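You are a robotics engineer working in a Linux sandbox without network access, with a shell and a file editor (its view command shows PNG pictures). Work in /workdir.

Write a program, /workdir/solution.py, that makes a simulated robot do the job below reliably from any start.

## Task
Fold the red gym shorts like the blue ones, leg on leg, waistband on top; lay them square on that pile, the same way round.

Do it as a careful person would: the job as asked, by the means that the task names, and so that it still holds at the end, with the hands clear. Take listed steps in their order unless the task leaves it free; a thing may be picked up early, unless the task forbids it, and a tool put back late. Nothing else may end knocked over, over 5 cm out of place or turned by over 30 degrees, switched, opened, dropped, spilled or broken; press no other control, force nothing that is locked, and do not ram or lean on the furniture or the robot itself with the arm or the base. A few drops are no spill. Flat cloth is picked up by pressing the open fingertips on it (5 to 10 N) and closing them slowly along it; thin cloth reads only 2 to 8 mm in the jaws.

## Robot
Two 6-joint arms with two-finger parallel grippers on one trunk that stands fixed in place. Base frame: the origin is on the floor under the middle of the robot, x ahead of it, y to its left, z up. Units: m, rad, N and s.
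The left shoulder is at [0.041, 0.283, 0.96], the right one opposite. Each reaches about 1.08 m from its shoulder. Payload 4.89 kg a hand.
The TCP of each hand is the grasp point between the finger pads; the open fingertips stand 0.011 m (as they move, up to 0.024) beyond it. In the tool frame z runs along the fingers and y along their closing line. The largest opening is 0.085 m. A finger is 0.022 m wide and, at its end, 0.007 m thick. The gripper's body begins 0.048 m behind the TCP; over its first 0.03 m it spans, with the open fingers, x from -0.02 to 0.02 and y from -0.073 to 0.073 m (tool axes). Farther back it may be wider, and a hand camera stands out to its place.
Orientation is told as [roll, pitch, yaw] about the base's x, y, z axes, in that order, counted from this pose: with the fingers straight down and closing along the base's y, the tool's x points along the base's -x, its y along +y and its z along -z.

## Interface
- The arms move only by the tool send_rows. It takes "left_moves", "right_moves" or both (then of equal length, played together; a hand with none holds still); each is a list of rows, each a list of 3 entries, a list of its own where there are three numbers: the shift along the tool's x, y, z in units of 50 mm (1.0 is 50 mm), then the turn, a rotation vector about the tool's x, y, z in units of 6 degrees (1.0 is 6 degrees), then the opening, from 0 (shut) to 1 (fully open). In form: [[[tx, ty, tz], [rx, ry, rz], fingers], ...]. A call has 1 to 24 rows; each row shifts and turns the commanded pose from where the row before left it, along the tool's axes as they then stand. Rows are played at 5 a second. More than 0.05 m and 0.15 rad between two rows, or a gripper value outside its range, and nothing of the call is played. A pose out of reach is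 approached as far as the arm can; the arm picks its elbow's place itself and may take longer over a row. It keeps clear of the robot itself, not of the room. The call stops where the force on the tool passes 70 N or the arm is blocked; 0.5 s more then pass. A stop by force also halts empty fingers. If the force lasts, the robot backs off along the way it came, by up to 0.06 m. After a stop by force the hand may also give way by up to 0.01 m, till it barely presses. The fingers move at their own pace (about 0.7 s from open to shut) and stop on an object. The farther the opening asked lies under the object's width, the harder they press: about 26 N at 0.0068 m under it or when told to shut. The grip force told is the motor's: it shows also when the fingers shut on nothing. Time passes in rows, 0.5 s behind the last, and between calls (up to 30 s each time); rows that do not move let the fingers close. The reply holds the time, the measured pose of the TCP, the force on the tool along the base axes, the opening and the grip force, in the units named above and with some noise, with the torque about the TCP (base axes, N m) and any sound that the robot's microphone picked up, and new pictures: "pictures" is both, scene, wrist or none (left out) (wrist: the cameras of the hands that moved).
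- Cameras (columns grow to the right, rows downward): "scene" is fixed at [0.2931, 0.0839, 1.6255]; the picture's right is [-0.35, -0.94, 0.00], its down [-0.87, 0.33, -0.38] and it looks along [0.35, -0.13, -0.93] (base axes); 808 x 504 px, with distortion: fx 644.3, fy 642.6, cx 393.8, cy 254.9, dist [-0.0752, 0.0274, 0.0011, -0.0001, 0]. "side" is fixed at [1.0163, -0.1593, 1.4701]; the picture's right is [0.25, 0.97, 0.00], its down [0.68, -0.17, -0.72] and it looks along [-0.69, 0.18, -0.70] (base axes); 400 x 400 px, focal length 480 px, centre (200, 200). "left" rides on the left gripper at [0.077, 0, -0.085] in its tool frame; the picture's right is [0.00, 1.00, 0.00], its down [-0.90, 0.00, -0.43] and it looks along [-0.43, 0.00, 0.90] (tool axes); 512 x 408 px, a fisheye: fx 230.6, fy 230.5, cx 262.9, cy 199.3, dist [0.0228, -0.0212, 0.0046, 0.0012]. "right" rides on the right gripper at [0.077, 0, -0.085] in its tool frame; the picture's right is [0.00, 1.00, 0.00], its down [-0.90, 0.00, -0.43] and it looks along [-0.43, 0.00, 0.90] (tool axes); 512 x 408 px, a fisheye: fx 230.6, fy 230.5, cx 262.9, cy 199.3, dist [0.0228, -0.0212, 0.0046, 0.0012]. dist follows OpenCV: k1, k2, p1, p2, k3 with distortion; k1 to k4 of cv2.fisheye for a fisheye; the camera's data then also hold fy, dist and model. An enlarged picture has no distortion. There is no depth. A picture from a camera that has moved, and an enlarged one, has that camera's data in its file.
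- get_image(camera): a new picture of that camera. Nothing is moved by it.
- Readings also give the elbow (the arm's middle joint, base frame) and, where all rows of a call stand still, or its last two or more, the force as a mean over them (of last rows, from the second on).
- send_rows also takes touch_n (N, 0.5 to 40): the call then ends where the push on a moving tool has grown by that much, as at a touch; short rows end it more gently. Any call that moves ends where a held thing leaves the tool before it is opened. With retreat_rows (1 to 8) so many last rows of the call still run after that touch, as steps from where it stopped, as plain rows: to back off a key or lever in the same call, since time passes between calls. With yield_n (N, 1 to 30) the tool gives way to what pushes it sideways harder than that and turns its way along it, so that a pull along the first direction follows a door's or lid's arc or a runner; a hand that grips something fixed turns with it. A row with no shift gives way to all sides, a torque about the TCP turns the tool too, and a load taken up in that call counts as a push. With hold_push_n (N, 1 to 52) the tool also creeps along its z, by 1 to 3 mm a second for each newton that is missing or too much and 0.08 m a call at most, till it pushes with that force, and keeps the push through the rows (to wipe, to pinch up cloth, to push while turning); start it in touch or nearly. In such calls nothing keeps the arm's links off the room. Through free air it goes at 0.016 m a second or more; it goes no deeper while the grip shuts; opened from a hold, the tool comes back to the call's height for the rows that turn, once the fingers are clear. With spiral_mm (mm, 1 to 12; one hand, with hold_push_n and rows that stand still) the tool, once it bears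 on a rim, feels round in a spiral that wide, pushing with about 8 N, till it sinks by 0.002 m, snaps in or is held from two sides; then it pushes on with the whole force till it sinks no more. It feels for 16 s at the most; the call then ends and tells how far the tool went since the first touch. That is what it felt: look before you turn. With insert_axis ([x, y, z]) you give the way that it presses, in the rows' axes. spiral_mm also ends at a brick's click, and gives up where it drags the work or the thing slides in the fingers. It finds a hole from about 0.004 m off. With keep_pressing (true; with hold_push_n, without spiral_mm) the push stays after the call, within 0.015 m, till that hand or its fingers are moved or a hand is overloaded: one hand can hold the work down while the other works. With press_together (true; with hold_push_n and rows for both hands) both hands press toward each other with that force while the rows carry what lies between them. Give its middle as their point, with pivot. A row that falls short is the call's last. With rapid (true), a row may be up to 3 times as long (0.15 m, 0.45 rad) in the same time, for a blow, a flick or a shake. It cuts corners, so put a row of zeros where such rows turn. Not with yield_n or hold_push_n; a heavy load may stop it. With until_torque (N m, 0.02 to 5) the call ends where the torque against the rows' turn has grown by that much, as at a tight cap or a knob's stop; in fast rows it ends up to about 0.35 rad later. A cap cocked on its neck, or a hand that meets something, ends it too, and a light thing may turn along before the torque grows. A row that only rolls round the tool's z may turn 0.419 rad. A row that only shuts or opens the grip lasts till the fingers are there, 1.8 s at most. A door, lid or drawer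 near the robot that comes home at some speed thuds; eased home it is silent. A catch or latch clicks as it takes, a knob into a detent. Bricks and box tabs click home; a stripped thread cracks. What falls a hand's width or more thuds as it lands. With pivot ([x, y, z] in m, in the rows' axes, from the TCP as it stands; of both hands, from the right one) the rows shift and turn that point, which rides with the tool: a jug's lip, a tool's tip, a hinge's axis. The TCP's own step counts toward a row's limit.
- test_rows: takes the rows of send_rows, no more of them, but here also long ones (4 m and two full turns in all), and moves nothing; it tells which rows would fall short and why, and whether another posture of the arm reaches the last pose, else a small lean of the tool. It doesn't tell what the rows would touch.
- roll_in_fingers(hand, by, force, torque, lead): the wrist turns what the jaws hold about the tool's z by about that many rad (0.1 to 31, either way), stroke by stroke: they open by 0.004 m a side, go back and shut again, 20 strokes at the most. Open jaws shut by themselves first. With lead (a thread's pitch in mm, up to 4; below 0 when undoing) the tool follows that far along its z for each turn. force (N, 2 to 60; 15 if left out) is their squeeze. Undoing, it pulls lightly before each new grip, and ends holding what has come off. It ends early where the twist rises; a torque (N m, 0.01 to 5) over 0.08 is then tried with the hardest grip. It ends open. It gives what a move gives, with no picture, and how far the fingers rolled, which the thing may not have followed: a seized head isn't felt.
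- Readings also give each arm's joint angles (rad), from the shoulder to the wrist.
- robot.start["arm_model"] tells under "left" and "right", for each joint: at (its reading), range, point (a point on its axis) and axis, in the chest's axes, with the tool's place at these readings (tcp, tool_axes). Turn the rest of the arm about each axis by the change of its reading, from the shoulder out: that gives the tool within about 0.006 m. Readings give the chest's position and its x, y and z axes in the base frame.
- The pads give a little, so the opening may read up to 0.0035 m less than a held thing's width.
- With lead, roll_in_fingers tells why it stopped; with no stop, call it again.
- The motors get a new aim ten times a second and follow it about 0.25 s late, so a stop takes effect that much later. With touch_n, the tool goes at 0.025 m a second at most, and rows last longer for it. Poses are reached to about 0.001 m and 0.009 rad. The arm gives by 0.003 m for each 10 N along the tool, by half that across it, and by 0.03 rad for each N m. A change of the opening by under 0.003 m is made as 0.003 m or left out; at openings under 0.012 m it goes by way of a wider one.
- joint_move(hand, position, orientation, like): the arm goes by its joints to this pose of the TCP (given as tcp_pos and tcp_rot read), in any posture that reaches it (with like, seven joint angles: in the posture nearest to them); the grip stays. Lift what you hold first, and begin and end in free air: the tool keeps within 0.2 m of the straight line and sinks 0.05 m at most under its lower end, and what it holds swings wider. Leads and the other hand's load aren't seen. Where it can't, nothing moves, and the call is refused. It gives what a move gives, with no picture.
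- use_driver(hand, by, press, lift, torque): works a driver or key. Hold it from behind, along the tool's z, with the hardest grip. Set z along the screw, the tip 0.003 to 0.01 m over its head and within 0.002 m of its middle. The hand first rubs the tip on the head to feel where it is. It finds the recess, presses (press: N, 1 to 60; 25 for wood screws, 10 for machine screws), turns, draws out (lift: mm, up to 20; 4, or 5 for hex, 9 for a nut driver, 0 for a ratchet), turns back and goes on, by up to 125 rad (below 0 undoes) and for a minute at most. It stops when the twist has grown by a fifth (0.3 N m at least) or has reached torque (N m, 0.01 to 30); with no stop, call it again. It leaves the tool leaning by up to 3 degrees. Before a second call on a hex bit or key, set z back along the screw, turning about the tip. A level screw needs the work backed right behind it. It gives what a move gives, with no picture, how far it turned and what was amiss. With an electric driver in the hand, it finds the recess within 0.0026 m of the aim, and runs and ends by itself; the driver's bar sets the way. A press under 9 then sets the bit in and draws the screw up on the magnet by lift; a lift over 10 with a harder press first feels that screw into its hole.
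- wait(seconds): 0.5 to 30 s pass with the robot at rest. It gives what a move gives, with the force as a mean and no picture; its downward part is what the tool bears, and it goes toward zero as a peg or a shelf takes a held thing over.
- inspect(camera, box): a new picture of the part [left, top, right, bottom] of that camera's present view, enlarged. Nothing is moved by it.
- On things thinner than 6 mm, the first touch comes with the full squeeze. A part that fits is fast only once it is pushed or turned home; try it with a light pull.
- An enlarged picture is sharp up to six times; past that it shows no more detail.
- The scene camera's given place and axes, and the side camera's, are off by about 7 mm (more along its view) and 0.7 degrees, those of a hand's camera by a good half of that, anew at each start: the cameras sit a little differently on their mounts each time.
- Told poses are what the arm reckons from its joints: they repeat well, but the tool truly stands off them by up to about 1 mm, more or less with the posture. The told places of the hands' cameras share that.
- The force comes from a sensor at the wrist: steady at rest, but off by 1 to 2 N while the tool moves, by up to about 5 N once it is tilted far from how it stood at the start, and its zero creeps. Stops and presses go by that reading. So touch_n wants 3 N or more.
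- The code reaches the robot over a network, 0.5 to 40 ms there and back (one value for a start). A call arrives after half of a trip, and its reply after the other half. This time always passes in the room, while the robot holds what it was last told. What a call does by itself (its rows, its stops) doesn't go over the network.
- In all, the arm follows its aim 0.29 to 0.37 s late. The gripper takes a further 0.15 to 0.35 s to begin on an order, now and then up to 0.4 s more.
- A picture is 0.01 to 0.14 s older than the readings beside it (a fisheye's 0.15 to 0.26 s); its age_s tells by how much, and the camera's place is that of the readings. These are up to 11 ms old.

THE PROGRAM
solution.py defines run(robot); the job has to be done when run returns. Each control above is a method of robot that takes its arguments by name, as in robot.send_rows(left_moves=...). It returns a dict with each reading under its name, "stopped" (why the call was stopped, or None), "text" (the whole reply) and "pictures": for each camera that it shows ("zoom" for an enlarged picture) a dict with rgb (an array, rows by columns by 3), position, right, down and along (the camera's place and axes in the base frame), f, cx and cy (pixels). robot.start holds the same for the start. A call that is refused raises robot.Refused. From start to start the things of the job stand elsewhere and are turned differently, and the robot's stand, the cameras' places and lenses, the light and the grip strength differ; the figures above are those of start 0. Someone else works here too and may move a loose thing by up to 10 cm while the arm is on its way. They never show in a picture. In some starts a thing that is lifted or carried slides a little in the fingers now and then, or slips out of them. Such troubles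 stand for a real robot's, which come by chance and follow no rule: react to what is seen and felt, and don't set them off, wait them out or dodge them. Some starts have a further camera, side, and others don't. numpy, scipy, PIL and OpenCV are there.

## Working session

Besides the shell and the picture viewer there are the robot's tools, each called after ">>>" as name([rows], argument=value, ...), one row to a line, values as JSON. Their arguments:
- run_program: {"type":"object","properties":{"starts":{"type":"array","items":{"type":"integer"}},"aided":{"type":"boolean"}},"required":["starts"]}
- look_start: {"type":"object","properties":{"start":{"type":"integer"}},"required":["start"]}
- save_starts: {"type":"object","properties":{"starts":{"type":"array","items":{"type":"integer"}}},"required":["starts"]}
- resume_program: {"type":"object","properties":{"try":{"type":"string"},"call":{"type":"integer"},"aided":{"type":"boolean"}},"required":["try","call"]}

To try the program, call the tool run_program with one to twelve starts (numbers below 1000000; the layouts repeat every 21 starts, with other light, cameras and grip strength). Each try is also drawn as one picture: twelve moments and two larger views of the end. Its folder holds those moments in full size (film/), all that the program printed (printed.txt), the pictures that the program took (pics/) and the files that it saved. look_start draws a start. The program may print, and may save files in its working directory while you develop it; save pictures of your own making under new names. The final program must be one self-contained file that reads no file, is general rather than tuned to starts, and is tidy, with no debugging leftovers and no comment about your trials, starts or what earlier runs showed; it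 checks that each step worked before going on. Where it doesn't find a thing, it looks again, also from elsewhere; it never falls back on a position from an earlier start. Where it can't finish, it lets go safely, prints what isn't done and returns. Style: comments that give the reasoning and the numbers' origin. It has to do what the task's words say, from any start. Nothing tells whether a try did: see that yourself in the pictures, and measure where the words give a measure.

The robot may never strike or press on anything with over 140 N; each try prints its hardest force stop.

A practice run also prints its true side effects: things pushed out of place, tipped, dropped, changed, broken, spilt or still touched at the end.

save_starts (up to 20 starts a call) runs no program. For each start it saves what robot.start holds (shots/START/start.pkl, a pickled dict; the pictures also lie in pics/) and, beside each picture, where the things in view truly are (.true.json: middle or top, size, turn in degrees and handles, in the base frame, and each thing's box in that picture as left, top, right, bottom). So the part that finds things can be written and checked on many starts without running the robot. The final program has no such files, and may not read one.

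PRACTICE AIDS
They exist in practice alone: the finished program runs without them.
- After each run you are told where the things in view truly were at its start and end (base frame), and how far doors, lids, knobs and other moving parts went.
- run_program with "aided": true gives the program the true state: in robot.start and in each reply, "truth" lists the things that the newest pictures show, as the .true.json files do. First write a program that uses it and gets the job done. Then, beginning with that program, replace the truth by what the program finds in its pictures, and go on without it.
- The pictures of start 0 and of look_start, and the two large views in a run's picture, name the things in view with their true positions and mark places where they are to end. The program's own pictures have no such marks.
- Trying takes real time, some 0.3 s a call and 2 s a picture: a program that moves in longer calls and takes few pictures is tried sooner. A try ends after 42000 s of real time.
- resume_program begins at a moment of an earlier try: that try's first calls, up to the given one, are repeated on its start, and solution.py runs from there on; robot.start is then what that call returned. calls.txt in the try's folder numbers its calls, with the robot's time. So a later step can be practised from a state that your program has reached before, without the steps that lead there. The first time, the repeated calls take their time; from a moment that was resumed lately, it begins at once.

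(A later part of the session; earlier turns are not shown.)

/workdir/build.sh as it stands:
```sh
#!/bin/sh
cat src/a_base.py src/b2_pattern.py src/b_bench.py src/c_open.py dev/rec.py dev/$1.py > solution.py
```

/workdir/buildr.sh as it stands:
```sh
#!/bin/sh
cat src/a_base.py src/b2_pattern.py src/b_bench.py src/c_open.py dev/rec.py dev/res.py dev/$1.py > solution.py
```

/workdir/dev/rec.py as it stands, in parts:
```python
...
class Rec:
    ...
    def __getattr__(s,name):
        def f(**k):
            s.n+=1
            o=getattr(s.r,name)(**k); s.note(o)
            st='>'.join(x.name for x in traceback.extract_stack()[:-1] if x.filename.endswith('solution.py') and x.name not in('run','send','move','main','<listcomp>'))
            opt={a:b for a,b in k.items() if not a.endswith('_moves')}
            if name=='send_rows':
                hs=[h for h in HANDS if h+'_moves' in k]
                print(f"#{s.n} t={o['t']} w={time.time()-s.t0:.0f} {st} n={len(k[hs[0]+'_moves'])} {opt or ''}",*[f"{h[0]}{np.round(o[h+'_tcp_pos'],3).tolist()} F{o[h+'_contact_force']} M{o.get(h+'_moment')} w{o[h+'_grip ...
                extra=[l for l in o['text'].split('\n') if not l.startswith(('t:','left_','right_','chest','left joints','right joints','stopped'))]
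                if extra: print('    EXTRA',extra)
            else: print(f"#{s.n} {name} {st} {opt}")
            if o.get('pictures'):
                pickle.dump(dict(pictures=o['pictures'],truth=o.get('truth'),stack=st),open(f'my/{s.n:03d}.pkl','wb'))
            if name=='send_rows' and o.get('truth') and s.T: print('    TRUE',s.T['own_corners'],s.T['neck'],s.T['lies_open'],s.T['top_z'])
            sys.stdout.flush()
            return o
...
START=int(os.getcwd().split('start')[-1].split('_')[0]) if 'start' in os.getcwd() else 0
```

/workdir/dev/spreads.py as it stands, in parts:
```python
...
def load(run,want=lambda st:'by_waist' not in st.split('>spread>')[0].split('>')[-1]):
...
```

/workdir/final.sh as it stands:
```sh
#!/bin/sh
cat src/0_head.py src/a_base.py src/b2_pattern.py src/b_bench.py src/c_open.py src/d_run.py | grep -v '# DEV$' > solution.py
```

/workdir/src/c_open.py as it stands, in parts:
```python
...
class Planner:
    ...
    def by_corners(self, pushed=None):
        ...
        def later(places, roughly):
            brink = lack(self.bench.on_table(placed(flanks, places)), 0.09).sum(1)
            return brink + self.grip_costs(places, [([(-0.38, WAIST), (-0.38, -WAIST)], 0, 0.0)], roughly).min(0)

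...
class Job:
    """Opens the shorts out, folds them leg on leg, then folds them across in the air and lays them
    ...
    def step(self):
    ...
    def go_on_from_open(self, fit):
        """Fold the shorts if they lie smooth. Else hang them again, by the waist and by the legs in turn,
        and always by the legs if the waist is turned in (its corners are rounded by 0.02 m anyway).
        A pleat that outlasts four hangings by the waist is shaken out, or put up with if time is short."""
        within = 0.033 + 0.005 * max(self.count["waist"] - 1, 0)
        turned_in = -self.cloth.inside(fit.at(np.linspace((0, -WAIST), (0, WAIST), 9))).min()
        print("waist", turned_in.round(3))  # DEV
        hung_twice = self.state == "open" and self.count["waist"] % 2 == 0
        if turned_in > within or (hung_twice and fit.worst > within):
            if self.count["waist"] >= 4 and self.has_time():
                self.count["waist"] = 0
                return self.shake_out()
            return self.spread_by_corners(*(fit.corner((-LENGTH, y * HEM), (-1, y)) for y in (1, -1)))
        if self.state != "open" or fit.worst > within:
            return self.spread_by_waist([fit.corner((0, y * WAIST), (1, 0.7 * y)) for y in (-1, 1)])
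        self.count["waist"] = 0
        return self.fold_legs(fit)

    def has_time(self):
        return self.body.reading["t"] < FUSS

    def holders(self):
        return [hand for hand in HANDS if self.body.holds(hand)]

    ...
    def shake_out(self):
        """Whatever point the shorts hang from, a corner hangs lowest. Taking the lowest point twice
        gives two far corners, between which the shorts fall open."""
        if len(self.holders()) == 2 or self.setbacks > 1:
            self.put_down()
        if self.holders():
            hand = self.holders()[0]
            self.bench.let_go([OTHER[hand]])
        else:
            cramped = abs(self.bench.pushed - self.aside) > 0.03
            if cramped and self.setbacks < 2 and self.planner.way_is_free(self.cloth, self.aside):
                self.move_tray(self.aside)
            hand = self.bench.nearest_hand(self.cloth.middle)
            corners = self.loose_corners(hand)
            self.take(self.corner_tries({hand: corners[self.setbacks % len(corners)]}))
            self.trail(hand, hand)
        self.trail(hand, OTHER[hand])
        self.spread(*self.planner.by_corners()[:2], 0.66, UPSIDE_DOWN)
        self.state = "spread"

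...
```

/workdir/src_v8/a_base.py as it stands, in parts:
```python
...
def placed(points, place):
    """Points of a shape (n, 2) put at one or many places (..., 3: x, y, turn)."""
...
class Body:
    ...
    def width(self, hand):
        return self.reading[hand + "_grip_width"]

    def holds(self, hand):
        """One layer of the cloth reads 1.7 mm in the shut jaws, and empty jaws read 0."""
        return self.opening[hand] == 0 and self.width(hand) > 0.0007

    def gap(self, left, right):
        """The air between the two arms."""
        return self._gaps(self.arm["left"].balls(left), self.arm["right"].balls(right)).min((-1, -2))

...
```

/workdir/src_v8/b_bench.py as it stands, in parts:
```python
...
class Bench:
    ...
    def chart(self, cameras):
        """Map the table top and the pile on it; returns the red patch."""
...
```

```bash
cd /workdir; grep -h -o 'STOP.*' runs/0[12]*/log.txt | sed -E 's/[0-9.]+/N/g' | cut -c1-120 | sort | uniq -c | sort -rn | head -20; grep -h 'EXTRA' runs/0[123]*/log.txt | sed -E 's/[0-9.]+/N/g' | cut -c1-200 | sort | uniq -c | sort -rn | head -20; sed -n 195,220p runs/032_start2205/calls.txt; cat runs/032_start2205/printed.txt
```

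```text
    146 STOP stopped in row N (left hand): the force on the tool changed by as much as was asked; the commanded pose now li
    123 STOP stopped in row N (right hand): the force on the tool changed by as much as was asked; the commanded pose now l
      9 STOP stopped in row N (left hand): the held thing left the tool; the commanded pose is now the measured one
      6 STOP stopped in row N (right hand): the held thing left the tool; the commanded pose is now the measured one
      3 STOP stopped in row N (left hand): the force on the tool passed its limit at N N (the readings are from after the 
      1 STOP stopped in row N (right hand): the force on the tool passed its limit at N N (the readings are from after th
      1 STOP stopped in row N (left hand): the force on the tool passed its limit at N N (the readings are from after the
    120     EXTRA ['stops so far: N, the hardest at N N']
      4     EXTRA ['right hand out of reach, approached as far as the arm can: row N (row N: the arm would meet the other arm; short by N m and N rad)']
      3     EXTRA ['left hand out of reach, approached as far as the arm can: row N (row N: joint N at its end (N is at the shoulder); short by N m and N rad)']
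      3     EXTRA ["right hand out of reach, approached as far as the arm can: row N (row N: the arm would meet the robot's body; short by N m and N rad)"]
      2     EXTRA ['left hand out of reach, approached as far as the arm can: row N (row N: the arm would meet the other arm; short by N m and N rad)']
      1     EXTRA ['left hand out of reach, approached as far as the arm can: row N (row N: the arm would meet the other arm; short by N m and N rad)', 'right hand out of reach, approached as far as the arm c
195 496.0 s send_rows
196 497.5 s send_rows
197 498.8 s send_rows
198 501.4 s send_rows
199 501.4 s get_image
200 503.2 s send_rows
201 505.1 s send_rows
202 509.4 s send_rows
203 514.4 s send_rows
204 517.4 s send_rows
205 520.6 s send_rows
206 520.6 s get_image
207 522.9 s send_rows
208 524.8 s send_rows
209 532.7 s send_rows
210 539.0 s send_rows
211 543.1 s send_rows
212 545.9 s send_rows
213 548.0 s send_rows
214 549.5 s send_rows
215 551.3 s send_rows
216 554.6 s send_rows
217 554.7 s get_image
218 557.3 s send_rows
219 557.3 s get_image
220 559.8 s send_rows
Going back a step: the upper leg does not lie smooth.
Going back a step: the cloth slipped out of the fingers.
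Going back a step: the upper leg does not lie smooth.
Not done: the red shorts do not lie folded on the pile, as the red shorts are not to be seen on the table.
```

```bash
cd /workdir; python -c "
import pickle
s=pickle.load(open('runs/034_start2205/my/start.pkl','rb'));print(s['text']);print(s['stopped'])"; ls runs/034_start2205 runs/034_start2205/* | head -60; ls runs/032_start2205/pics | tail -12; cat runs/034_start2205/printed.txt
```

```text
t: 548.0
left_tcp_pos: [0.7187, 0.4484, 0.7878]
left_tcp_rot: [-0.004, -0.005, 0.667]
left_contact_force: [-3.1, 0.9, 1.3]
left_moment: [0.04, 0.02, 0.0]
left_grip_width: 0.0035
left_grip_force: 31.0
left_joint angles: [-0.248, 0.654, 0.0, 1.67, 2.33, 1.571, 0.419]
left_elbow: [0.3123, 0.477, 1.297]
right_tcp_pos: [1.0253, -0.1034, 0.7844]
right_tcp_rot: [-0.258, -0.377, 0.944]
right_contact_force: [0.8, -0.7, -0.6]
right_moment: [0.06, 0.13, 0.07]
right_grip_width: 0.0009
right_grip_force: 0.1
right_joint angles: [0.169, 1.443, 0.0, 0.269, 2.161, 1.503, -0.71]
right_elbow: [0.4741, -0.3419, 1.0139]
left joints allow a turn about the tool's z of: [3.491, -2.618]
right joints allow a turn about the tool's z of: [3.665, -2.269]
chest position: [0.0001, -0.0001, 0.96]
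chest axes: [[1.0, 0.0, 0.0001], [0.0, 1.0, 0.0], [-0.0001, 0.0, 1.0]]
None
runs/034_start2205/calls.txt
runs/034_start2205/film.png
runs/034_start2205/log.txt
runs/034_start2205/printed.txt
runs/034_start2205/solution.py

runs/034_start2205:
calls.txt
film
film.png
log.txt
my
pics
printed.txt
solution.py

runs/034_start2205/film:
00_0s.png
01_25s.png
02_55s.png
03_78s.png
04_106s.png
05_142s.png
06_195s.png
07_246s.png
08_306s.png
09_384s.png
10_488s.png
11_561s.png

runs/034_start2205/my:
002.pkl
006.pkl
009.pkl
011.pkl
start.pkl

runs/034_start2205/pics:
259_scene.json
259_scene.png
263_right.json
263_right.png
266_right.json
266_right.png
268_right.json
268_right.png
240_left.json
240_left.png
248_right.json
248_right.png
260_left.json
260_left.png
262_left.json
262_left.png
264_left.json
264_left.png
266_right.json
266_right.png
held ([0.719, 0.448, 0.764, 0.667, 0.006, -0.0], 0.0035, [-3.0, 0.8, 1.3]) ([1.035, -0.1, 0.763, 0.894, 0.431, 0.144], 0.0009, [1.0, -0.8, -0.4]) {'centre': [0.684, 0.47, 0.398], 'own_corners': [[0.706, 0.465, 0.758], [0.607, 0.463, 0.106], [0.713, 0.429, 0.134], [0.707, 0.596, 0.368]], 'neck': [0.701, 0.55, 0.26], 'corners': [[0.64, 0.377, 0.591], [0.78, 0.52, 0.354], [0.707, 0.596, 0.368], [0.591, 0.399, 0.193]]}
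right off ([0.719, 0.448, 0.764, 0.667, 0.005, 0.002], 0.0035, [-2.8, 1.6, 0.7]) ([0.706, 0.12, 1.129, 0.696, 0.156, 0.127], 0.0851, [0.6, -0.6, 0.1]) {'centre': [0.684, 0.472, 0.398], 'own_corners': [[0.706, 0.465, 0.759], [0.605, 0.471, 0.107], [0.712, 0.431, 0.134], [0.716, 0.601, 0.369]], 'neck': [0.703, 0.552, 0.26], 'corners': [[0.781, 0.519, 0.354], [0.716, 0.601, 0.369], [0.591, 0.474, 0.145], [0.64, 0.377, 0.591]]}
left off ([0.719, 0.449, 0.89, 0.667, 0.002, -0.002], 0.0405, [-0.1, -0.6, 0.4]) ([0.706, 0.119, 1.128, 0.696, 0.156, 0.127], 0.0851, [0.4, -0.2, 0.5]) {'centre': [0.66, 0.509, 0.034], 'own_corners': [[0.704, 0.5, 0.105], [0.602, 0.47, 0.001], [0.734, 0.436, 0.076], [0.72, 0.625, 0.001]], 'neck': [0.71, 0.578, 0.002], 'corners': [[0.639, 0.373, 0.006], [0.781, 0.545, 0.01], [0.667, 0.637, 0.032], [0.514, 0.471, 0.003]]}
later ([0.719, 0.449, 0.89, 0.667, 0.002, -0.002], 0.0405, [-0.1, -0.6, 0.4]) ([0.706, 0.119, 1.128, 0.696, 0.156, 0.127], 0.0851, [0.4, -0.2, 0.5]) {'centre': [0.66, 0.509, 0.034], 'own_corners': [[0.704, 0.5, 0.105], [0.602, 0.47, 0.001], [0.734, 0.436, 0.076], [0.72, 0.625, 0.001]], 'neck': [0.71, 0.578, 0.002], 'corners': [[0.639, 0.373, 0.006], [0.781, 0.545, 0.01], [0.667, 0.637, 0.032], [0.514, 0.471, 0.003]]}
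```

```bash
cd /workdir; python - <<'E'
import glob,pickle
for f in sorted(glob.glob('runs/*/my/start.pkl')):
    s=pickle.load(open(f,'rb'))
    if s['t']>0: print(f,s['t'],[(s[h+'_grip_width'],s[h+'_grip_force']) for h in('left','right')])
E
grep -l grip_force runs/*/printed.txt runs/*/log.txt | head; cat dev/edges.py; cat dev/all.sh; ls dev; nproc
```

```text
runs/012_start10/my/start.pkl 172.3 [(0.0404, 0.1), (0.0408, 0.0)]
runs/013_start10/my/start.pkl 172.3 [(0.0404, 0.0), (0.0408, 0.1)]
runs/014_start10/my/start.pkl 172.3 [(0.0404, 0.0), (0.0408, 0.1)]
runs/015_start10/my/start.pkl 172.3 [(0.0404, 0.0), (0.0408, 0.1)]
runs/016_start10/my/start.pkl 172.3 [(0.0404, 0.0), (0.0408, 0.1)]
runs/020_start23/my/start.pkl 180.0 [(0.0036, 14.9), (0.0036, 43.9)]
runs/031_start2192/my/start.pkl 524.3 [(0.0852, 0.0), (0.0852, 0.1)]
runs/034_start2205/my/start.pkl 548.0 [(0.0035, 31.0), (0.0009, 0.1)]
runs/003_start1/printed.txt
runs/010_start10/printed.txt
runs/011_start11/printed.txt
import sys,os,time;sys.path.insert(0,'/workdir/dev')
from fake import Fake
os.makedirs('/tmp/fk',exist_ok=True);os.chdir('/tmp/fk')
exec(open('/workdir/'+sys.argv[1]).read())
def one(i):
    f=Fake(i,globals());j=Job(f);b=j.bench;h=b.survey();b.look_at_pile();P=j.planner
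    aside=P.tray_aside(h);b.pile=b.pile+np.r_[b.tray_middle(aside)-b.tray_middle(0),0];b.pushed=aside
    im=np.zeros(b.map.shape+(3,),np.uint8);im[b.table>0]=(140,190,220);im=cv2.resize(im,None,fx=1.6,fy=1.6)
    px=lambda P:((np.asarray(P)-b.map.corner)/b.map.cell*1.6)[...,::-1].round().astype(np.int32)
    pl=lambda P,c:cv2.polylines(im,[px(P)],True,c);s='%2d aside %5.2f'%(i,aside);cm=lambda a:(np.array(a)*100).round().astype(int).tolist()
    pl(placed(TRAY*[(1,1),(1,-1),(-1,-1),(-1,1)],np.r_[b.tray_middle(aside),b.pile[2]]),(255,0,0))
    for (place,side,c),sh,w,col in((P.by_corners(),UPSIDE_DOWN,0.32,(0,0,255)),(P.by_waist(),OPEN,0.18,(0,120,0))):
        pl(placed(sh,place),col);s+=' flank %s reach %s'%(cm(b.on_table(placed([(x,y) for x in(0,-.15,-.3) for y in(-.32,.32)],place)).min()),cm([b.duet(*[placed((x,side*k*0.29),place)[None] for k in(1,-1)],z,sl)[0] for x,z,sl in((SWING_END,.5,.9),(-.15,.12,.7),(0,0,.55))])) if w>.3 else '';s+=' | hands %s body %s tray %s cost %.4f'%(cm(b.on_table(placed([(0,w),(0,-w)],place)).min()),cm(b.on_table(placed(sh,place)).min()),cm(b.off_tray(placed(resampled(sh,0.02),place)).min()),c)
    for ho,ta,L in(('left','left',.55),('right','right',.55),('left','right',.46),('right','left',.46)):
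        t=P.trail(ho,ta,L);q=placed([(0,0),(L,0)],t);pl(q,(0,0,0))
    im=im[::-1,::-1][:,90:-90].copy();cv2.putText(im,str(i),(5,15),0,.5,(255,255,255));return s,im
from multiprocessing import Pool
R=Pool(4).map(one,(0,1,2,3,5,6,7,8,9,10,11,13,14,15,16,17,18,19,20),1);print(*[r[0] for r in R],sep='\n');ims=[r[1] for r in R]
ims+=[ims[0]*0]*(-len(ims)%5);cv2.imwrite('/tmp/c.png',np.vstack([np.hstack(ims[k:k+5]) for k in range(0,len(ims),5)]))
#!/bin/sh
export HIDE='\|calibrate\|^pile\|variant\|^span\|^seen\|STEP\|flipped'"$H"
python dev/fake.py 0 1 2 3 5 6 7 8 9 > /tmp/f1.txt 2>&1 &
python dev/fake.py 10 11 13 14 15 16 17 18 19 20 > /tmp/f2.txt 2>&1; wait
cat /tmp/f1.txt /tmp/f2.txt | awk '/^==/{delete seen; n=0} /^spread plan/{n++; if(n<=3) next} !seen[$0]++' | sed 's/array//g' | cut -c1-${1:-200}
all.sh
band.py
e1.py
e2.py
e3.py
e4.py
e5.py
e6.py
e7.py
ed.py
edges.py
ends.py
ev.sh
fake.py
fall1.py
feas.py
fin2.py
fin3.py
fin4.py
fin5.py
fin6.py
finals.py
fitsheet.py
geo.py
legs.py
legs2.py
legs3.py
lg.sh
lib0.py
lower.py
maps.pkl
maps.py
mont.py
opens.py
pat0.py
pat1.py
pic.py
pic2.py
piles.py
plans.py
pred.py
rec.py
res.py
seq.py
sheet.py
spreads.py
t1.py
t2.py
t3.py
t3b.py
tops.py
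tops2.py
try.py
tuck.py
widths.py
x1.py
x2.py
x3.py
x4.py
x5.py
y1.py
2
```

View /tmp/tops032.png

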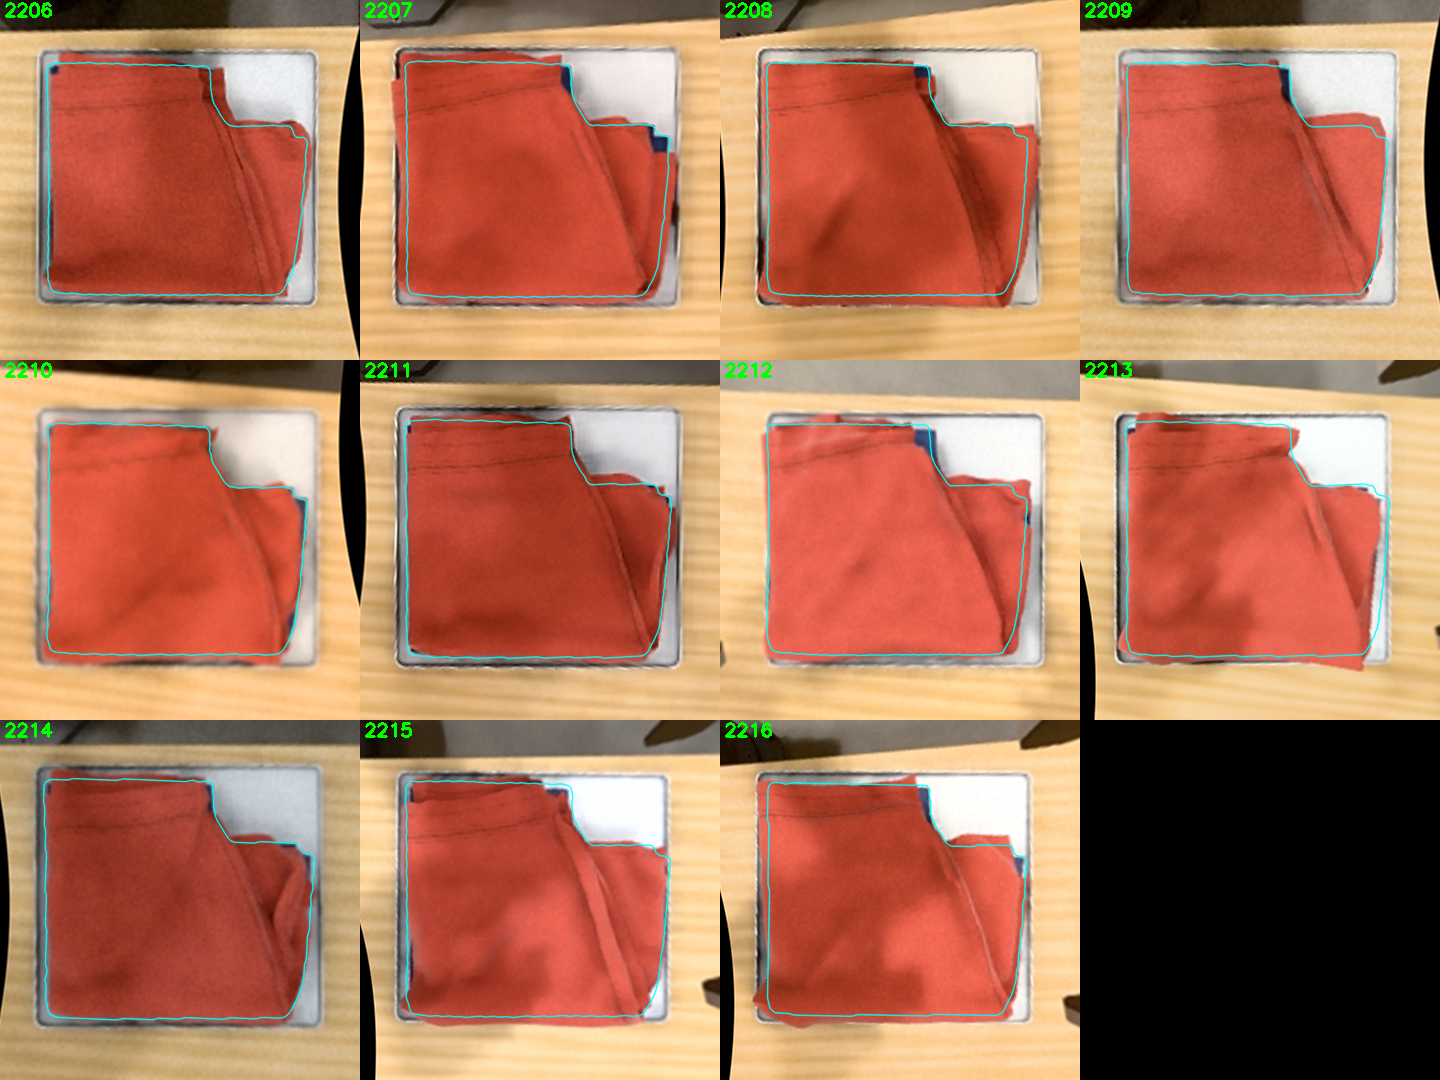

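```bash
cd /workdir; grep -h -B1 -E 'grip_force' runs/003_start1/printed.txt runs/010_start10/printed.txt runs/011_start11/printed.txt | cut -c1-200 | head -40; grep -n "grip_width\|grip_force" dev/fake.py; echo V5; time python dev/edges.py final_v5.py; echo CAND; python dev/edges.py cand.py
```

```text
{'stopped': None, 'text': 'left hand would fall short: row 1 (row 1: joint 3 at its end (1 is at the shoulder); short by 0.702 m and 0.0 rad; no clear posture reaches the last pose from here)', 'left 
{'stopped': None, 'text': "t: 1.6\nleft_tcp_pos: [0.4743, 0.003, 1.2703]\nleft_tcp_rot: [-0.003, -0.002, 0.005]\nleft_contact_force: [-0.5, 0.0, 0.4]\nleft_moment: [0.03, -0.07, -0.01]\nleft_grip_widt
--
/workdir/runs/010_start10 23:47:43
23:47:51 ['arm_model', 'chest axes', 'chest position', 'left_contact_force', 'left_elbow', 'left_grip_force', 'left_grip_width', 'left_joint angles', 'left_moment', 'left_tcp_pos', 'left_tcp_rot', 'pi
--
/workdir/runs/011_start11 23:48:23
23:48:31 ['arm_model', 'chest axes', 'chest position', 'left_contact_force', 'left_elbow', 'left_grip_force', 'left_grip_width', 'left_joint angles', 'left_moment', 'left_tcp_pos', 'left_tcp_rot', 'pi
35:            o[h+'_grip_width']=round(s.w[h],4);o[h+'_contact_force']=[0,0,0]
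V5
 0 aside  0.00 flank -6 reach [4, 20, 3] | hands 2 body 1 tray 0 cost 0.0071 | hands 4 body 1 tray 0 cost 0.0071
 1 aside -0.32 flank 20 reach [22, 24, 7] | hands 20 body 7 tray 7 cost 0.0000 | hands 3 body 3 tray 10 cost 0.0073
 2 aside -0.13 flank 1 reach [22, 14, 0] | hands 1 body 2 tray 4 cost 0.0062 | hands 7 body 1 tray 10 cost 0.0364
 3 aside -0.16 flank 3 reach [30, 21, 4] | hands 3 body 5 tray 2 cost 0.0013 | hands 3 body 3 tray 2 cost 0.0075
 5 aside -0.32 flank 16 reach [14, 23, 7] | hands 16 body 8 tray 13 cost 0.0000 | hands 12 body 7 tray 11 cost 0.0033
 6 aside -0.16 flank 4 reach [27, 23, 6] | hands 6 body 7 tray 8 cost 0.0000 | hands 4 body 3 tray 12 cost 0.0088
 7 aside -0.06 flank 1 reach [11, 20, 6] | hands 3 body 5 tray 3 cost 0.0007 | hands 20 body 6 tray 4 cost 0.0017
 8 aside -0.16 flank 2 reach [23, 25, 8] | hands 5 body 7 tray 7 cost 0.0000 | hands 6 body 6 tray 5 cost 0.0034
 9 aside  0.00 flank -1 reach [20, 20, 5] | hands -1 body 1 tray 0 cost 0.0069 | hands 5 body -1 tray 2 cost 0.0263
10 aside -0.16 flank 9 reach [22, 24, 7] | hands 9 body 11 tray 8 cost 0.0000 | hands 5 body 5 tray 9 cost 0.0029
11 aside  0.00 flank -4 reach [12, 24, 7] | hands 1 body 3 tray 1 cost 0.0025 | hands 5 body 5 tray 5 cost 0.0034
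13 aside -0.32 flank 16 reach [19, 21, 7] | hands 16 body 13 tray 8 cost 0.0000 | hands 8 body 8 tray 17 cost 0.0030
14 aside -0.08 flank -2 reach [12, 20, 6] | hands 5 body 6 tray 4 cost 0.0009 | hands 18 body 5 tray 6 cost 0.0042
15 aside  0.00 flank -4 reach [14, 24, 7] | hands 1 body 3 tray 2 cost 0.0019 | hands 3 body 3 tray 2 cost 0.0052
16 aside  0.00 flank -2 reach [19, 24, 7] | hands 6 body 6 tray 4 cost 0.0002 | hands 4 body 4 tray 8 cost 0.0029
17 aside -0.16 flank 10 reach [22, 24, 7] | hands 10 body 9 tray 9 cost 0.0000 | hands 4 body 4 tray 8 cost 0.0051
18 aside -0.32 flank 4 reach [25, 23, 7] | hands 7 body 8 tray 20 cost 0.0000 | hands 4 body 4 tray 15 cost 0.0053
19 aside  0.00 flank 2 reach [6, 20, 4] | hands 6 body 4 tray 4 cost 0.0015 | hands 21 body 4 tray 4 cost 0.0067
20 aside -0.16 flank 4 reach [25, 22, 5] | hands 4 body 6 tray 7 cost 0.0001 | hands 9 body 4 tray 6 cost 0.0065
CAND
 0 aside  0.00 flank 2 reach [9, 17, 1] | hands 10 body -1 tray 1 cost 0.0283 | hands 4 body 1 tray 0 cost 0.0071
 1 aside -0.32 flank 20 reach [22, 24, 7] | hands 20 body 7 tray 7 cost 0.0000 | hands 3 body 3 tray 10 cost 0.0073
 2 aside -0.13 flank 3 reach [19, 14, 1] | hands 3 body 1 tray 2 cost 0.0132 | hands 7 body 1 tray 10 cost 0.0364
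 3 aside -0.32 flank 12 reach [25, 23, 7] | hands 12 body 6 tray 6 cost 0.0001 | hands 3 body 3 tray 18 cost 0.0075
 5 aside -0.32 flank 18 reach [23, 25, 8] | hands 18 body 9 tray 8 cost 0.0000 | hands 12 body 7 tray 11 cost 0.0033
 6 aside -0.16 flank 9 reach [24, 22, 5] | hands 9 body 6 tray 5 cost 0.0003 | hands 4 body 3 tray 12 cost 0.0088
 7 aside -0.06 flank 4 reach [9, 16, 2] | hands 9 body 10 tray 0 cost 0.0065 | hands 20 body 6 tray 4 cost 0.0017
 8 aside -0.32 flank 11 reach [20, 23, 7] | hands 15 body 9 tray 12 cost 0.0000 | hands 6 body 6 tray 18 cost 0.0029
 9 aside -0.12 flank 6 reach [19, 16, 2] | hands 6 body 2 tray 4 cost 0.0044 | hands 5 body -1 tray 14 cost 0.0263
10 aside -0.16 flank 9 reach [22, 24, 7] | hands 9 body 11 tray 8 cost 0.0000 | hands 5 body 5 tray 9 cost 0.0029
11 aside -0.16 flank 9 reach [17, 22, 5] | hands 9 body 11 tray 6 cost 0.0001 | hands 22 body 6 tray 11 cost 0.0024
13 aside -0.32 flank 9 reach [20, 25, 9] | hands 9 body 11 tray 16 cost 0.0000 | hands 8 body 8 tray 17 cost 0.0030
14 aside -0.08 flank 3 reach [14, 18, 3] | hands 6 body 6 tray 1 cost 0.0080 | hands 18 body 5 tray 6 cost 0.0042
15 aside -0.16 flank 9 reach [17, 25, 8] | hands 10 body 7 tray 8 cost 0.0000 | hands 6 body 6 tray 12 cost 0.0039
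16 aside -0.16 flank 11 reach [14, 31, 14] | hands 11 body 13 tray 9 cost 0.0000 | hands 8 body 6 tray 12 cost 0.0017
17 aside -0.16 flank 10 reach [22, 24, 7] | hands 10 body 9 tray 9 cost 0.0000 | hands 4 body 4 tray 8 cost 0.0051
18 aside -0.32 flank 9 reach [22, 24, 7] | hands 9 body 7 tray 17 cost 0.0000 | hands 4 body 4 tray 15 cost 0.0053
19 aside  0.00 flank 8 reach [6, 17, 1] | hands 8 body 4 tray 8 cost 0.0037 | hands 21 body 4 tray 4 cost 0.0067
20 aside -0.32 flank 20 reach [27, 24, 7] | hands 21 body 9 tray 6 cost 0.0000 | hands 9 body 4 tray 19 cost 0.0060
real	4m25.617s
user	7m42.616s
sys	0m17.835s
```

```bash
cd /workdir; python - <<'E'
import re
p='src/a_base.py';s=open(p).read()
old=s[s.index('    def holds(self, hand):'):s.index('    def gap(self, left, right):')]
new='''    def holds(self, hand):
        """Even a sliver of the cloth reads 0.8 mm in the shut jaws, and empty jaws read 0. But a stop
        may halt empty jaws within their least step (3 mm) of that; then they do not squeeze."""
        squeezing = self.reading[hand + "_grip_force"] > 2
        return self.opening[hand] == 0 and self.width(hand) > (0.0007 if squeezing else 0.003)

'''
open(p,'w').write(s.replace(old,new))
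p='src/c_open.py';s=open(p).read()
s=s.replace("placed(flanks, places)), 0.09).sum(1)","placed(flanks, places)), 0.04).sum(1)")
s=s.replace('''            if self.count["waist"] >= 4 and self.has_time():
                self.count["waist"] = 0
                return self.shake_out()
''','''            if self.count["waist"] >= 4 and self.has_time():
                return self.shake_out()
''')
s=s.replace('''between which the shorts fall open."""
''','''between which the shorts fall open."""
        if self.has_time():
            self.count["waist"] = 0
''')
open(p,'w').write(s)
p='dev/fake.py';s=open(p).read()
s=s.replace("o[h+'_grip_width']=round(s.w[h],4);","o[h+'_grip_width']=round(s.w[h],4);o[h+'_grip_force']=26;")
open(p,'w').write(s)
p='dev/rec.py';s=open(p).read()
s=s.replace(""" w{o[h+'_grip_width']}" """,""" w{o[h+'_grip_width']} g{o[h+'_grip_force']}" """)
open(p,'w').write(s)
E
ls runs/032_start2205/pics | head -24; cat runs/032_start2205/pics/00*_left.json | head -c 700; sed -n 1,25p dev/tops2.py; ./final.sh; cp solution.py cand.py; (python dev/edges.py cand.py > /tmp/edges.txt 2>&1 &)
```

```text
000_left.json
000_left.png
000_right.json
000_right.png
000_scene.json
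000_scene.png
000_side.json
000_side.png
002_left.json
002_left.png
003_right.json
003_right.png
011_left.json
011_left.png
014_left.json
014_left.png
016_left.json
016_left.png
019_left.json
019_left.png
021_right.json
021_right.png
024_right.json
024_right.png
{"position": [0.529, 0.3156, 1.1849], "right": [0.0006, 1.0, 0.0008], "down": [0.9027, -0.0009, 0.4303], "along": [0.4303, 0.0005, -0.9027], "f": 230.6, "cx": 262.9, "cy": 199.3, "fy": 230.5, "dist": [0.0228, -0.0212, 0.0046, 0.0012], "model": "fisheye", "age_s": 0.261}{"position": [0.4649, 0.3005, 1.3998], "right": [0.0004, 1.0, 0.0021], "down": [0.7979, -0.0015, 0.6028], "along": [0.6028, 0.0015, -0.7979], "f": 230.6, "cx": 262.9, "cy": 199.3, "fy": 230.5, "dist": [0.0228, -0.0212, 0.0046, 0.0012], "model": "fisheye", "age_s": 0.238}# tops.py run [starts]: top views in the pile's frame: last bare blue, red just laid, red at the very end
import cv2,glob,json,sys,numpy as np
sys.path.insert(0,'/workdir')
import final_v1 as S
from PIL import Image
def cam(p):
    c=json.load(open(p[:-4]+'.json'));c={k:(np.array(v) if isinstance(v,list) else v) for k,v in c.items()};c['rgb']=np.array(Image.open(p).convert('RGB'))
    c['ax']=np.stack([-0.43*c['along']-0.903*c['down'],c['right'],0.903*c['along']-0.43*c['down']],1);c['position']=c['position']+c['ax']@ERR['left' if 'left' in p else 'right'];return c
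ERR={}
def calib(ps):
    for h in('left','right'):
        ERR[h]=np.zeros(3);q=[p for p in ps if h in p][2:]
        for k in range(0,4,2):
            cs=[cam(p) for p in q[k:k+2]]
            if S.norm(cs[0]['position']-cs[1]['position'])>0.04 or cs[0]['right']@cs[1]['right']>-0.5: break
            g=S.Grid(cs[0]["position"][:2],0.5,0.002);vs=[S.TopView(c,g,0.77) for c in cs];both=g.depth(vs[0].clear&vs[1].clear);a,b=(S.Patch(v,v.red()) for v in vs)
            if min(a.area,b.area)<0.005: break
            rim=a.outline[g.sample(both,a.outline)>0.03]
            if len(rim)<60: break
            x=S.least_squares(lambda s:b.inside(rim+s),(0.001,0.001),loss='soft_l1',f_scale=0.002).x
            ERR[h][:2]+=np.linalg.solve(cs[0]['ax'][:2,:2]-cs[1]['ax'][:2,:2],x)
def draw(c,place,side,z,W=360):
    xs=np.linspace(0.07,-0.335,W);ys=np.linspace(0.149*side+0.2025,0.149*side-0.2025,W)
    P=S.placed(np.stack(np.meshgrid(xs,ys,indexing='ij'),-1).reshape(-1,2),place).reshape(W,W,2)
    u,v,_=S.project(c,np.dstack([P,np.full((W,W),z)]))
```

```bash
cd /workdir; cat > dev/fall2.py <<'E'

OUT=sys.stdout
import json
from PIL import Image
def cam(p):
    c=json.load(open(p[:-4]+'.json'));c={k:(np.array(v) if isinstance(v,list) else v) for k,v in c.items()};c['rgb']=np.array(Image.open(p).convert('RGB'));return c
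def main(robot):
    robot.start=pickle.load(open(f'/workdir/shots/{START}/start.pkl','rb'));j=Job(robot);b=j.bench
    j.body.reading=robot.wait(seconds=0.5);b.top=0.75;j.body.opening.update(left=0.0,right=0.0)
    j.cloth=b.chart([cam('/workdir/runs/032_start2205/pics/'+n) for n in('002_left.png','003_right.png')])
    print('holders',j.holders(),file=OUT)
    try: j.step()
    except Setback as e: print('setback',e,file=OUT)
    print('state',j.state,j.holders(),j.cloth.middle,j.cloth.area,file=OUT)
E
./build.sh fall2; sleep 240; cat /tmp/edges.txt
```

```text
 0 aside  0.00 flank -1 reach [30, 22, 5] | hands 0 body 0 tray -2 cost 0.0167 | hands 4 body 1 tray 0 cost 0.0071
 1 aside -0.32 flank 20 reach [22, 24, 7] | hands 20 body 7 tray 7 cost 0.0000 | hands 3 body 3 tray 10 cost 0.0073
 2 aside -0.13 flank 1 reach [22, 14, 0] | hands 1 body 2 tray 4 cost 0.0073 | hands 7 body 1 tray 10 cost 0.0364
 3 aside -0.32 flank 5 reach [27, 23, 6] | hands 5 body 7 tray 14 cost 0.0000 | hands 3 body 3 tray 18 cost 0.0075
 5 aside -0.32 flank 18 reach [14, 24, 8] | hands 18 body 7 tray 11 cost 0.0000 | hands 12 body 7 tray 11 cost 0.0033
 6 aside -0.16 flank 4 reach [27, 23, 6] | hands 6 body 7 tray 8 cost 0.0000 | hands 4 body 3 tray 12 cost 0.0088
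 7 aside -0.06 flank 3 reach [11, 20, 6] | hands 5 body 7 tray 1 cost 0.0021 | hands 20 body 6 tray 4 cost 0.0017
 8 aside -0.16 flank 5 reach [22, 24, 7] | hands 5 body 7 tray 6 cost 0.0001 | hands 6 body 6 tray 5 cost 0.0034
 9 aside -0.12 flank 4 reach [22, 15, 1] | hands 4 body 5 tray 7 cost 0.0026 | hands 5 body -1 tray 14 cost 0.0263
10 aside -0.16 flank 6 reach [23, 25, 8] | hands 9 body 9 tray 9 cost 0.0000 | hands 5 body 5 tray 9 cost 0.0029
11 aside -0.16 flank 7 reach [12, 27, 11] | hands 8 body 10 tray 7 cost 0.0000 | hands 22 body 6 tray 11 cost 0.0024
13 aside -0.32 flank 9 reach [23, 23, 7] | hands 9 body 11 tray 17 cost 0.0000 | hands 8 body 8 tray 17 cost 0.0030
14 aside -0.08 flank 3 reach [14, 18, 3] | hands 6 body 6 tray 1 cost 0.0023 | hands 18 body 5 tray 6 cost 0.0042
15 aside -0.16 flank 7 reach [17, 26, 9] | hands 8 body 7 tray 11 cost 0.0000 | hands 6 body 6 tray 12 cost 0.0039
16 aside  0.00 flank 1 reach [27, 22, 6] | hands 6 body 7 tray 3 cost 0.0013 | hands 4 body 4 tray 8 cost 0.0029
17 aside -0.16 flank 7 reach [22, 24, 7] | hands 8 body 9 tray 11 cost 0.0000 | hands 4 body 4 tray 8 cost 0.0051
18 aside -0.32 flank 9 reach [22, 24, 7] | hands 9 body 7 tray 17 cost 0.0000 | hands 4 body 4 tray 15 cost 0.0053
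19 aside  0.00 flank 2 reach [6, 20, 4] | hands 6 body 4 tray 4 cost 0.0018 | hands 21 body 4 tray 4 cost 0.0067
20 aside -0.16 flank 4 reach [25, 22, 5] | hands 4 body 6 tray 7 cost 0.0001 | hands 9 body 4 tray 6 cost 0.0065
```

>>> resume_program(try="032_start2205", call=213, aided=true)

```text
start 2205: the program ran to its end; ended at 595 s after 19 calls; force stops 0; side effects: none; picture: runs/035_start2205/film.png
truly, at the start (base frame, m): red gym shorts middle [0.638, 0.086, 0.782], its own corners (two of the hem, then the upper outer ends) [[0.657, 0.047, 0.751], [0.751, 0.127, 0.751], [0.691, 0.214, 0.756], [0.572, 0.159, 0.752]], the middle of its top edge [0.683, 0.153, 0.751], 18% lying open
truly, at the end (base frame, m): red gym shorts middle [0.926, -0.055, 0.758], its own corners (two of the hem, then the upper outer ends) [[1.028, 0.293, 0.765], [1.005, -0.365, 0.752], [0.74, -0.257, 0.757], [0.727, 0.097, 0.763]], the middle of its top edge [0.724, -0.075, 0.751], 65% lying open
holders ['left']
state spread [] [ 0.90753571 -0.04895205] 0.15534399999999998
```

```bash
cd /workdir; grep '^#' runs/035_start2205/log.txt | sed -E 's/ M\[[^]]*\]//g' | cut -c1-250; ./build.sh e7; time dev/all.sh > /tmp/dry.txt; grep -c "lie folded" /tmp/dry.txt; grep -i "going back\|not done\|error\|CLASH" /tmp/dry.txt
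```

```text
#1 wait  {'seconds': 0.5}
#2 t=550.7 w=16 step>shake_out>let_go>grip n=1  r[1.025, -0.103, 0.785] F[0.7, -0.6, -0.5] w0.0396 g0.2 
#3 t=552.5 w=26 step>shake_out>let_go>lift>play n=5  r[1.0, -0.112, 0.911] F[1.1, -0.4, -1.0] w0.0396 g0.2 
#4 t=555.5 w=44 step>shake_out>trail>way_up>travel>play n=11 {'rapid': True} r[0.418, -0.578, 1.182] F[0.6, -0.6, 0.3] w0.0396 g0.0 
#5 t=560.8 w=84 step>shake_out>trail>carry>play n=22  l[0.715, 0.198, 1.49] F[-1.4, 0.8, -2.4] w0.0035 g31.0 
#6 t=563.6 w=107 step>shake_out>trail>carry>play n=10 {'rapid': True} l[0.726, 0.38, 1.074] F[-0.4, -0.3, -0.5] w0.0033 g30.8 
#7 t=566.8 w=126 step>shake_out>trail>view>travel>play n=12 {'rapid': True} r[0.746, 0.021, 1.034] F[-0.1, -0.5, 0.7] w0.0851 g0.1 
#8 get_image step>shake_out>trail>view>picture {'camera': 'right'}
#9 t=569.1 w=140 step>shake_out>trail>take>pinch>travel>play n=4 {'rapid': True} r[0.628, -0.055, 0.914] F[0.1, -0.1, 0.7] w0.0396 g0.0 
#10 t=571.0 w=152 step>shake_out>trail>take>pinch>play n=6  r[0.628, -0.053, 0.783] F[0.1, -0.2, 2.3] w0.0396 g0.2 
#11 t=574.1 w=177 step>shake_out>trail>take>pinch>grip n=7 {'hold_push_n': 7} r[0.628, -0.053, 0.783] F[0.7, -0.4, 9.6] w0.0064 g24.0 
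#12 t=580.5 w=224 step>shake_out>spread>hang>carry>play n=24  l[0.912, 0.236, 1.27] F[-1.2, -0.2, -0.4] w0.0033 g30.6 r[0.91, -0.299, 1.268] F[1.5, 0.2, -1.7] w0.0048 g18.4 
#13 t=583.3 w=245 step>shake_out>spread>carry>play n=4 {'touch_n': 5} l[0.912, 0.277, 1.271] F[-0.9, -3.3, -0.3] w0.0033 g31.4 r[0.911, -0.339, 1.269] F[0.9, 3.9, -1.5] w0.0048 g19.8 STOP stopped in row 3 (left hand): the force on the tool changed by
#14 t=585.9 w=264 step>shake_out>spread>carry>play n=9 {'rapid': True} l[0.938, 0.272, 0.865] F[-0.2, -2.4, -0.4] w0.0033 g30.2 r[0.938, -0.336, 0.864] F[0.4, 2.3, 0.0] w0.0048 g19.2 
#15 t=588.1 w=282 step>shake_out>spread>carry>play n=7  l[1.035, 0.269, 0.79] F[-2.7, -2.3, 5.5] w0.0033 g30.7 r[1.035, -0.332, 0.787] F[-0.3, 2.2, 2.2] w0.0048 g19.2 
#16 t=590.4 w=304 step>shake_out>spread>let_go>grip n=1  l[1.036, 0.269, 0.79] F[-0.4, 0.5, 0.8] w0.0405 g0.1 r[1.036, -0.334, 0.786] F[1.0, -0.5, 0.6] w0.0405 g0.1 
#17 t=592.2 w=315 step>shake_out>spread>let_go>lift>play n=5  l[1.018, 0.272, 0.909] F[-0.7, 0.2, 0.1] w0.0405 g0.1 r[1.02, -0.335, 0.913] F[0.6, -0.1, -0.2] w0.0407 g0.1 
#18 t=595.3 w=317 step>shake_out>spread>look>find>view>travel>play n=12 {'rapid': True} l[0.419, 0.578, 1.182] F[-0.5, -0.4, 0.2] w0.0851 g0.1 r[0.792, -0.071, 1.216] F[0.7, -0.5, 0.1] w0.0851 g0.1 
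#19 get_image step>shake_out>spread>look>find>view>picture {'camera': 'right'}
19
real	5m38.101s
user	10m0.036s
sys	0m19.174s
```

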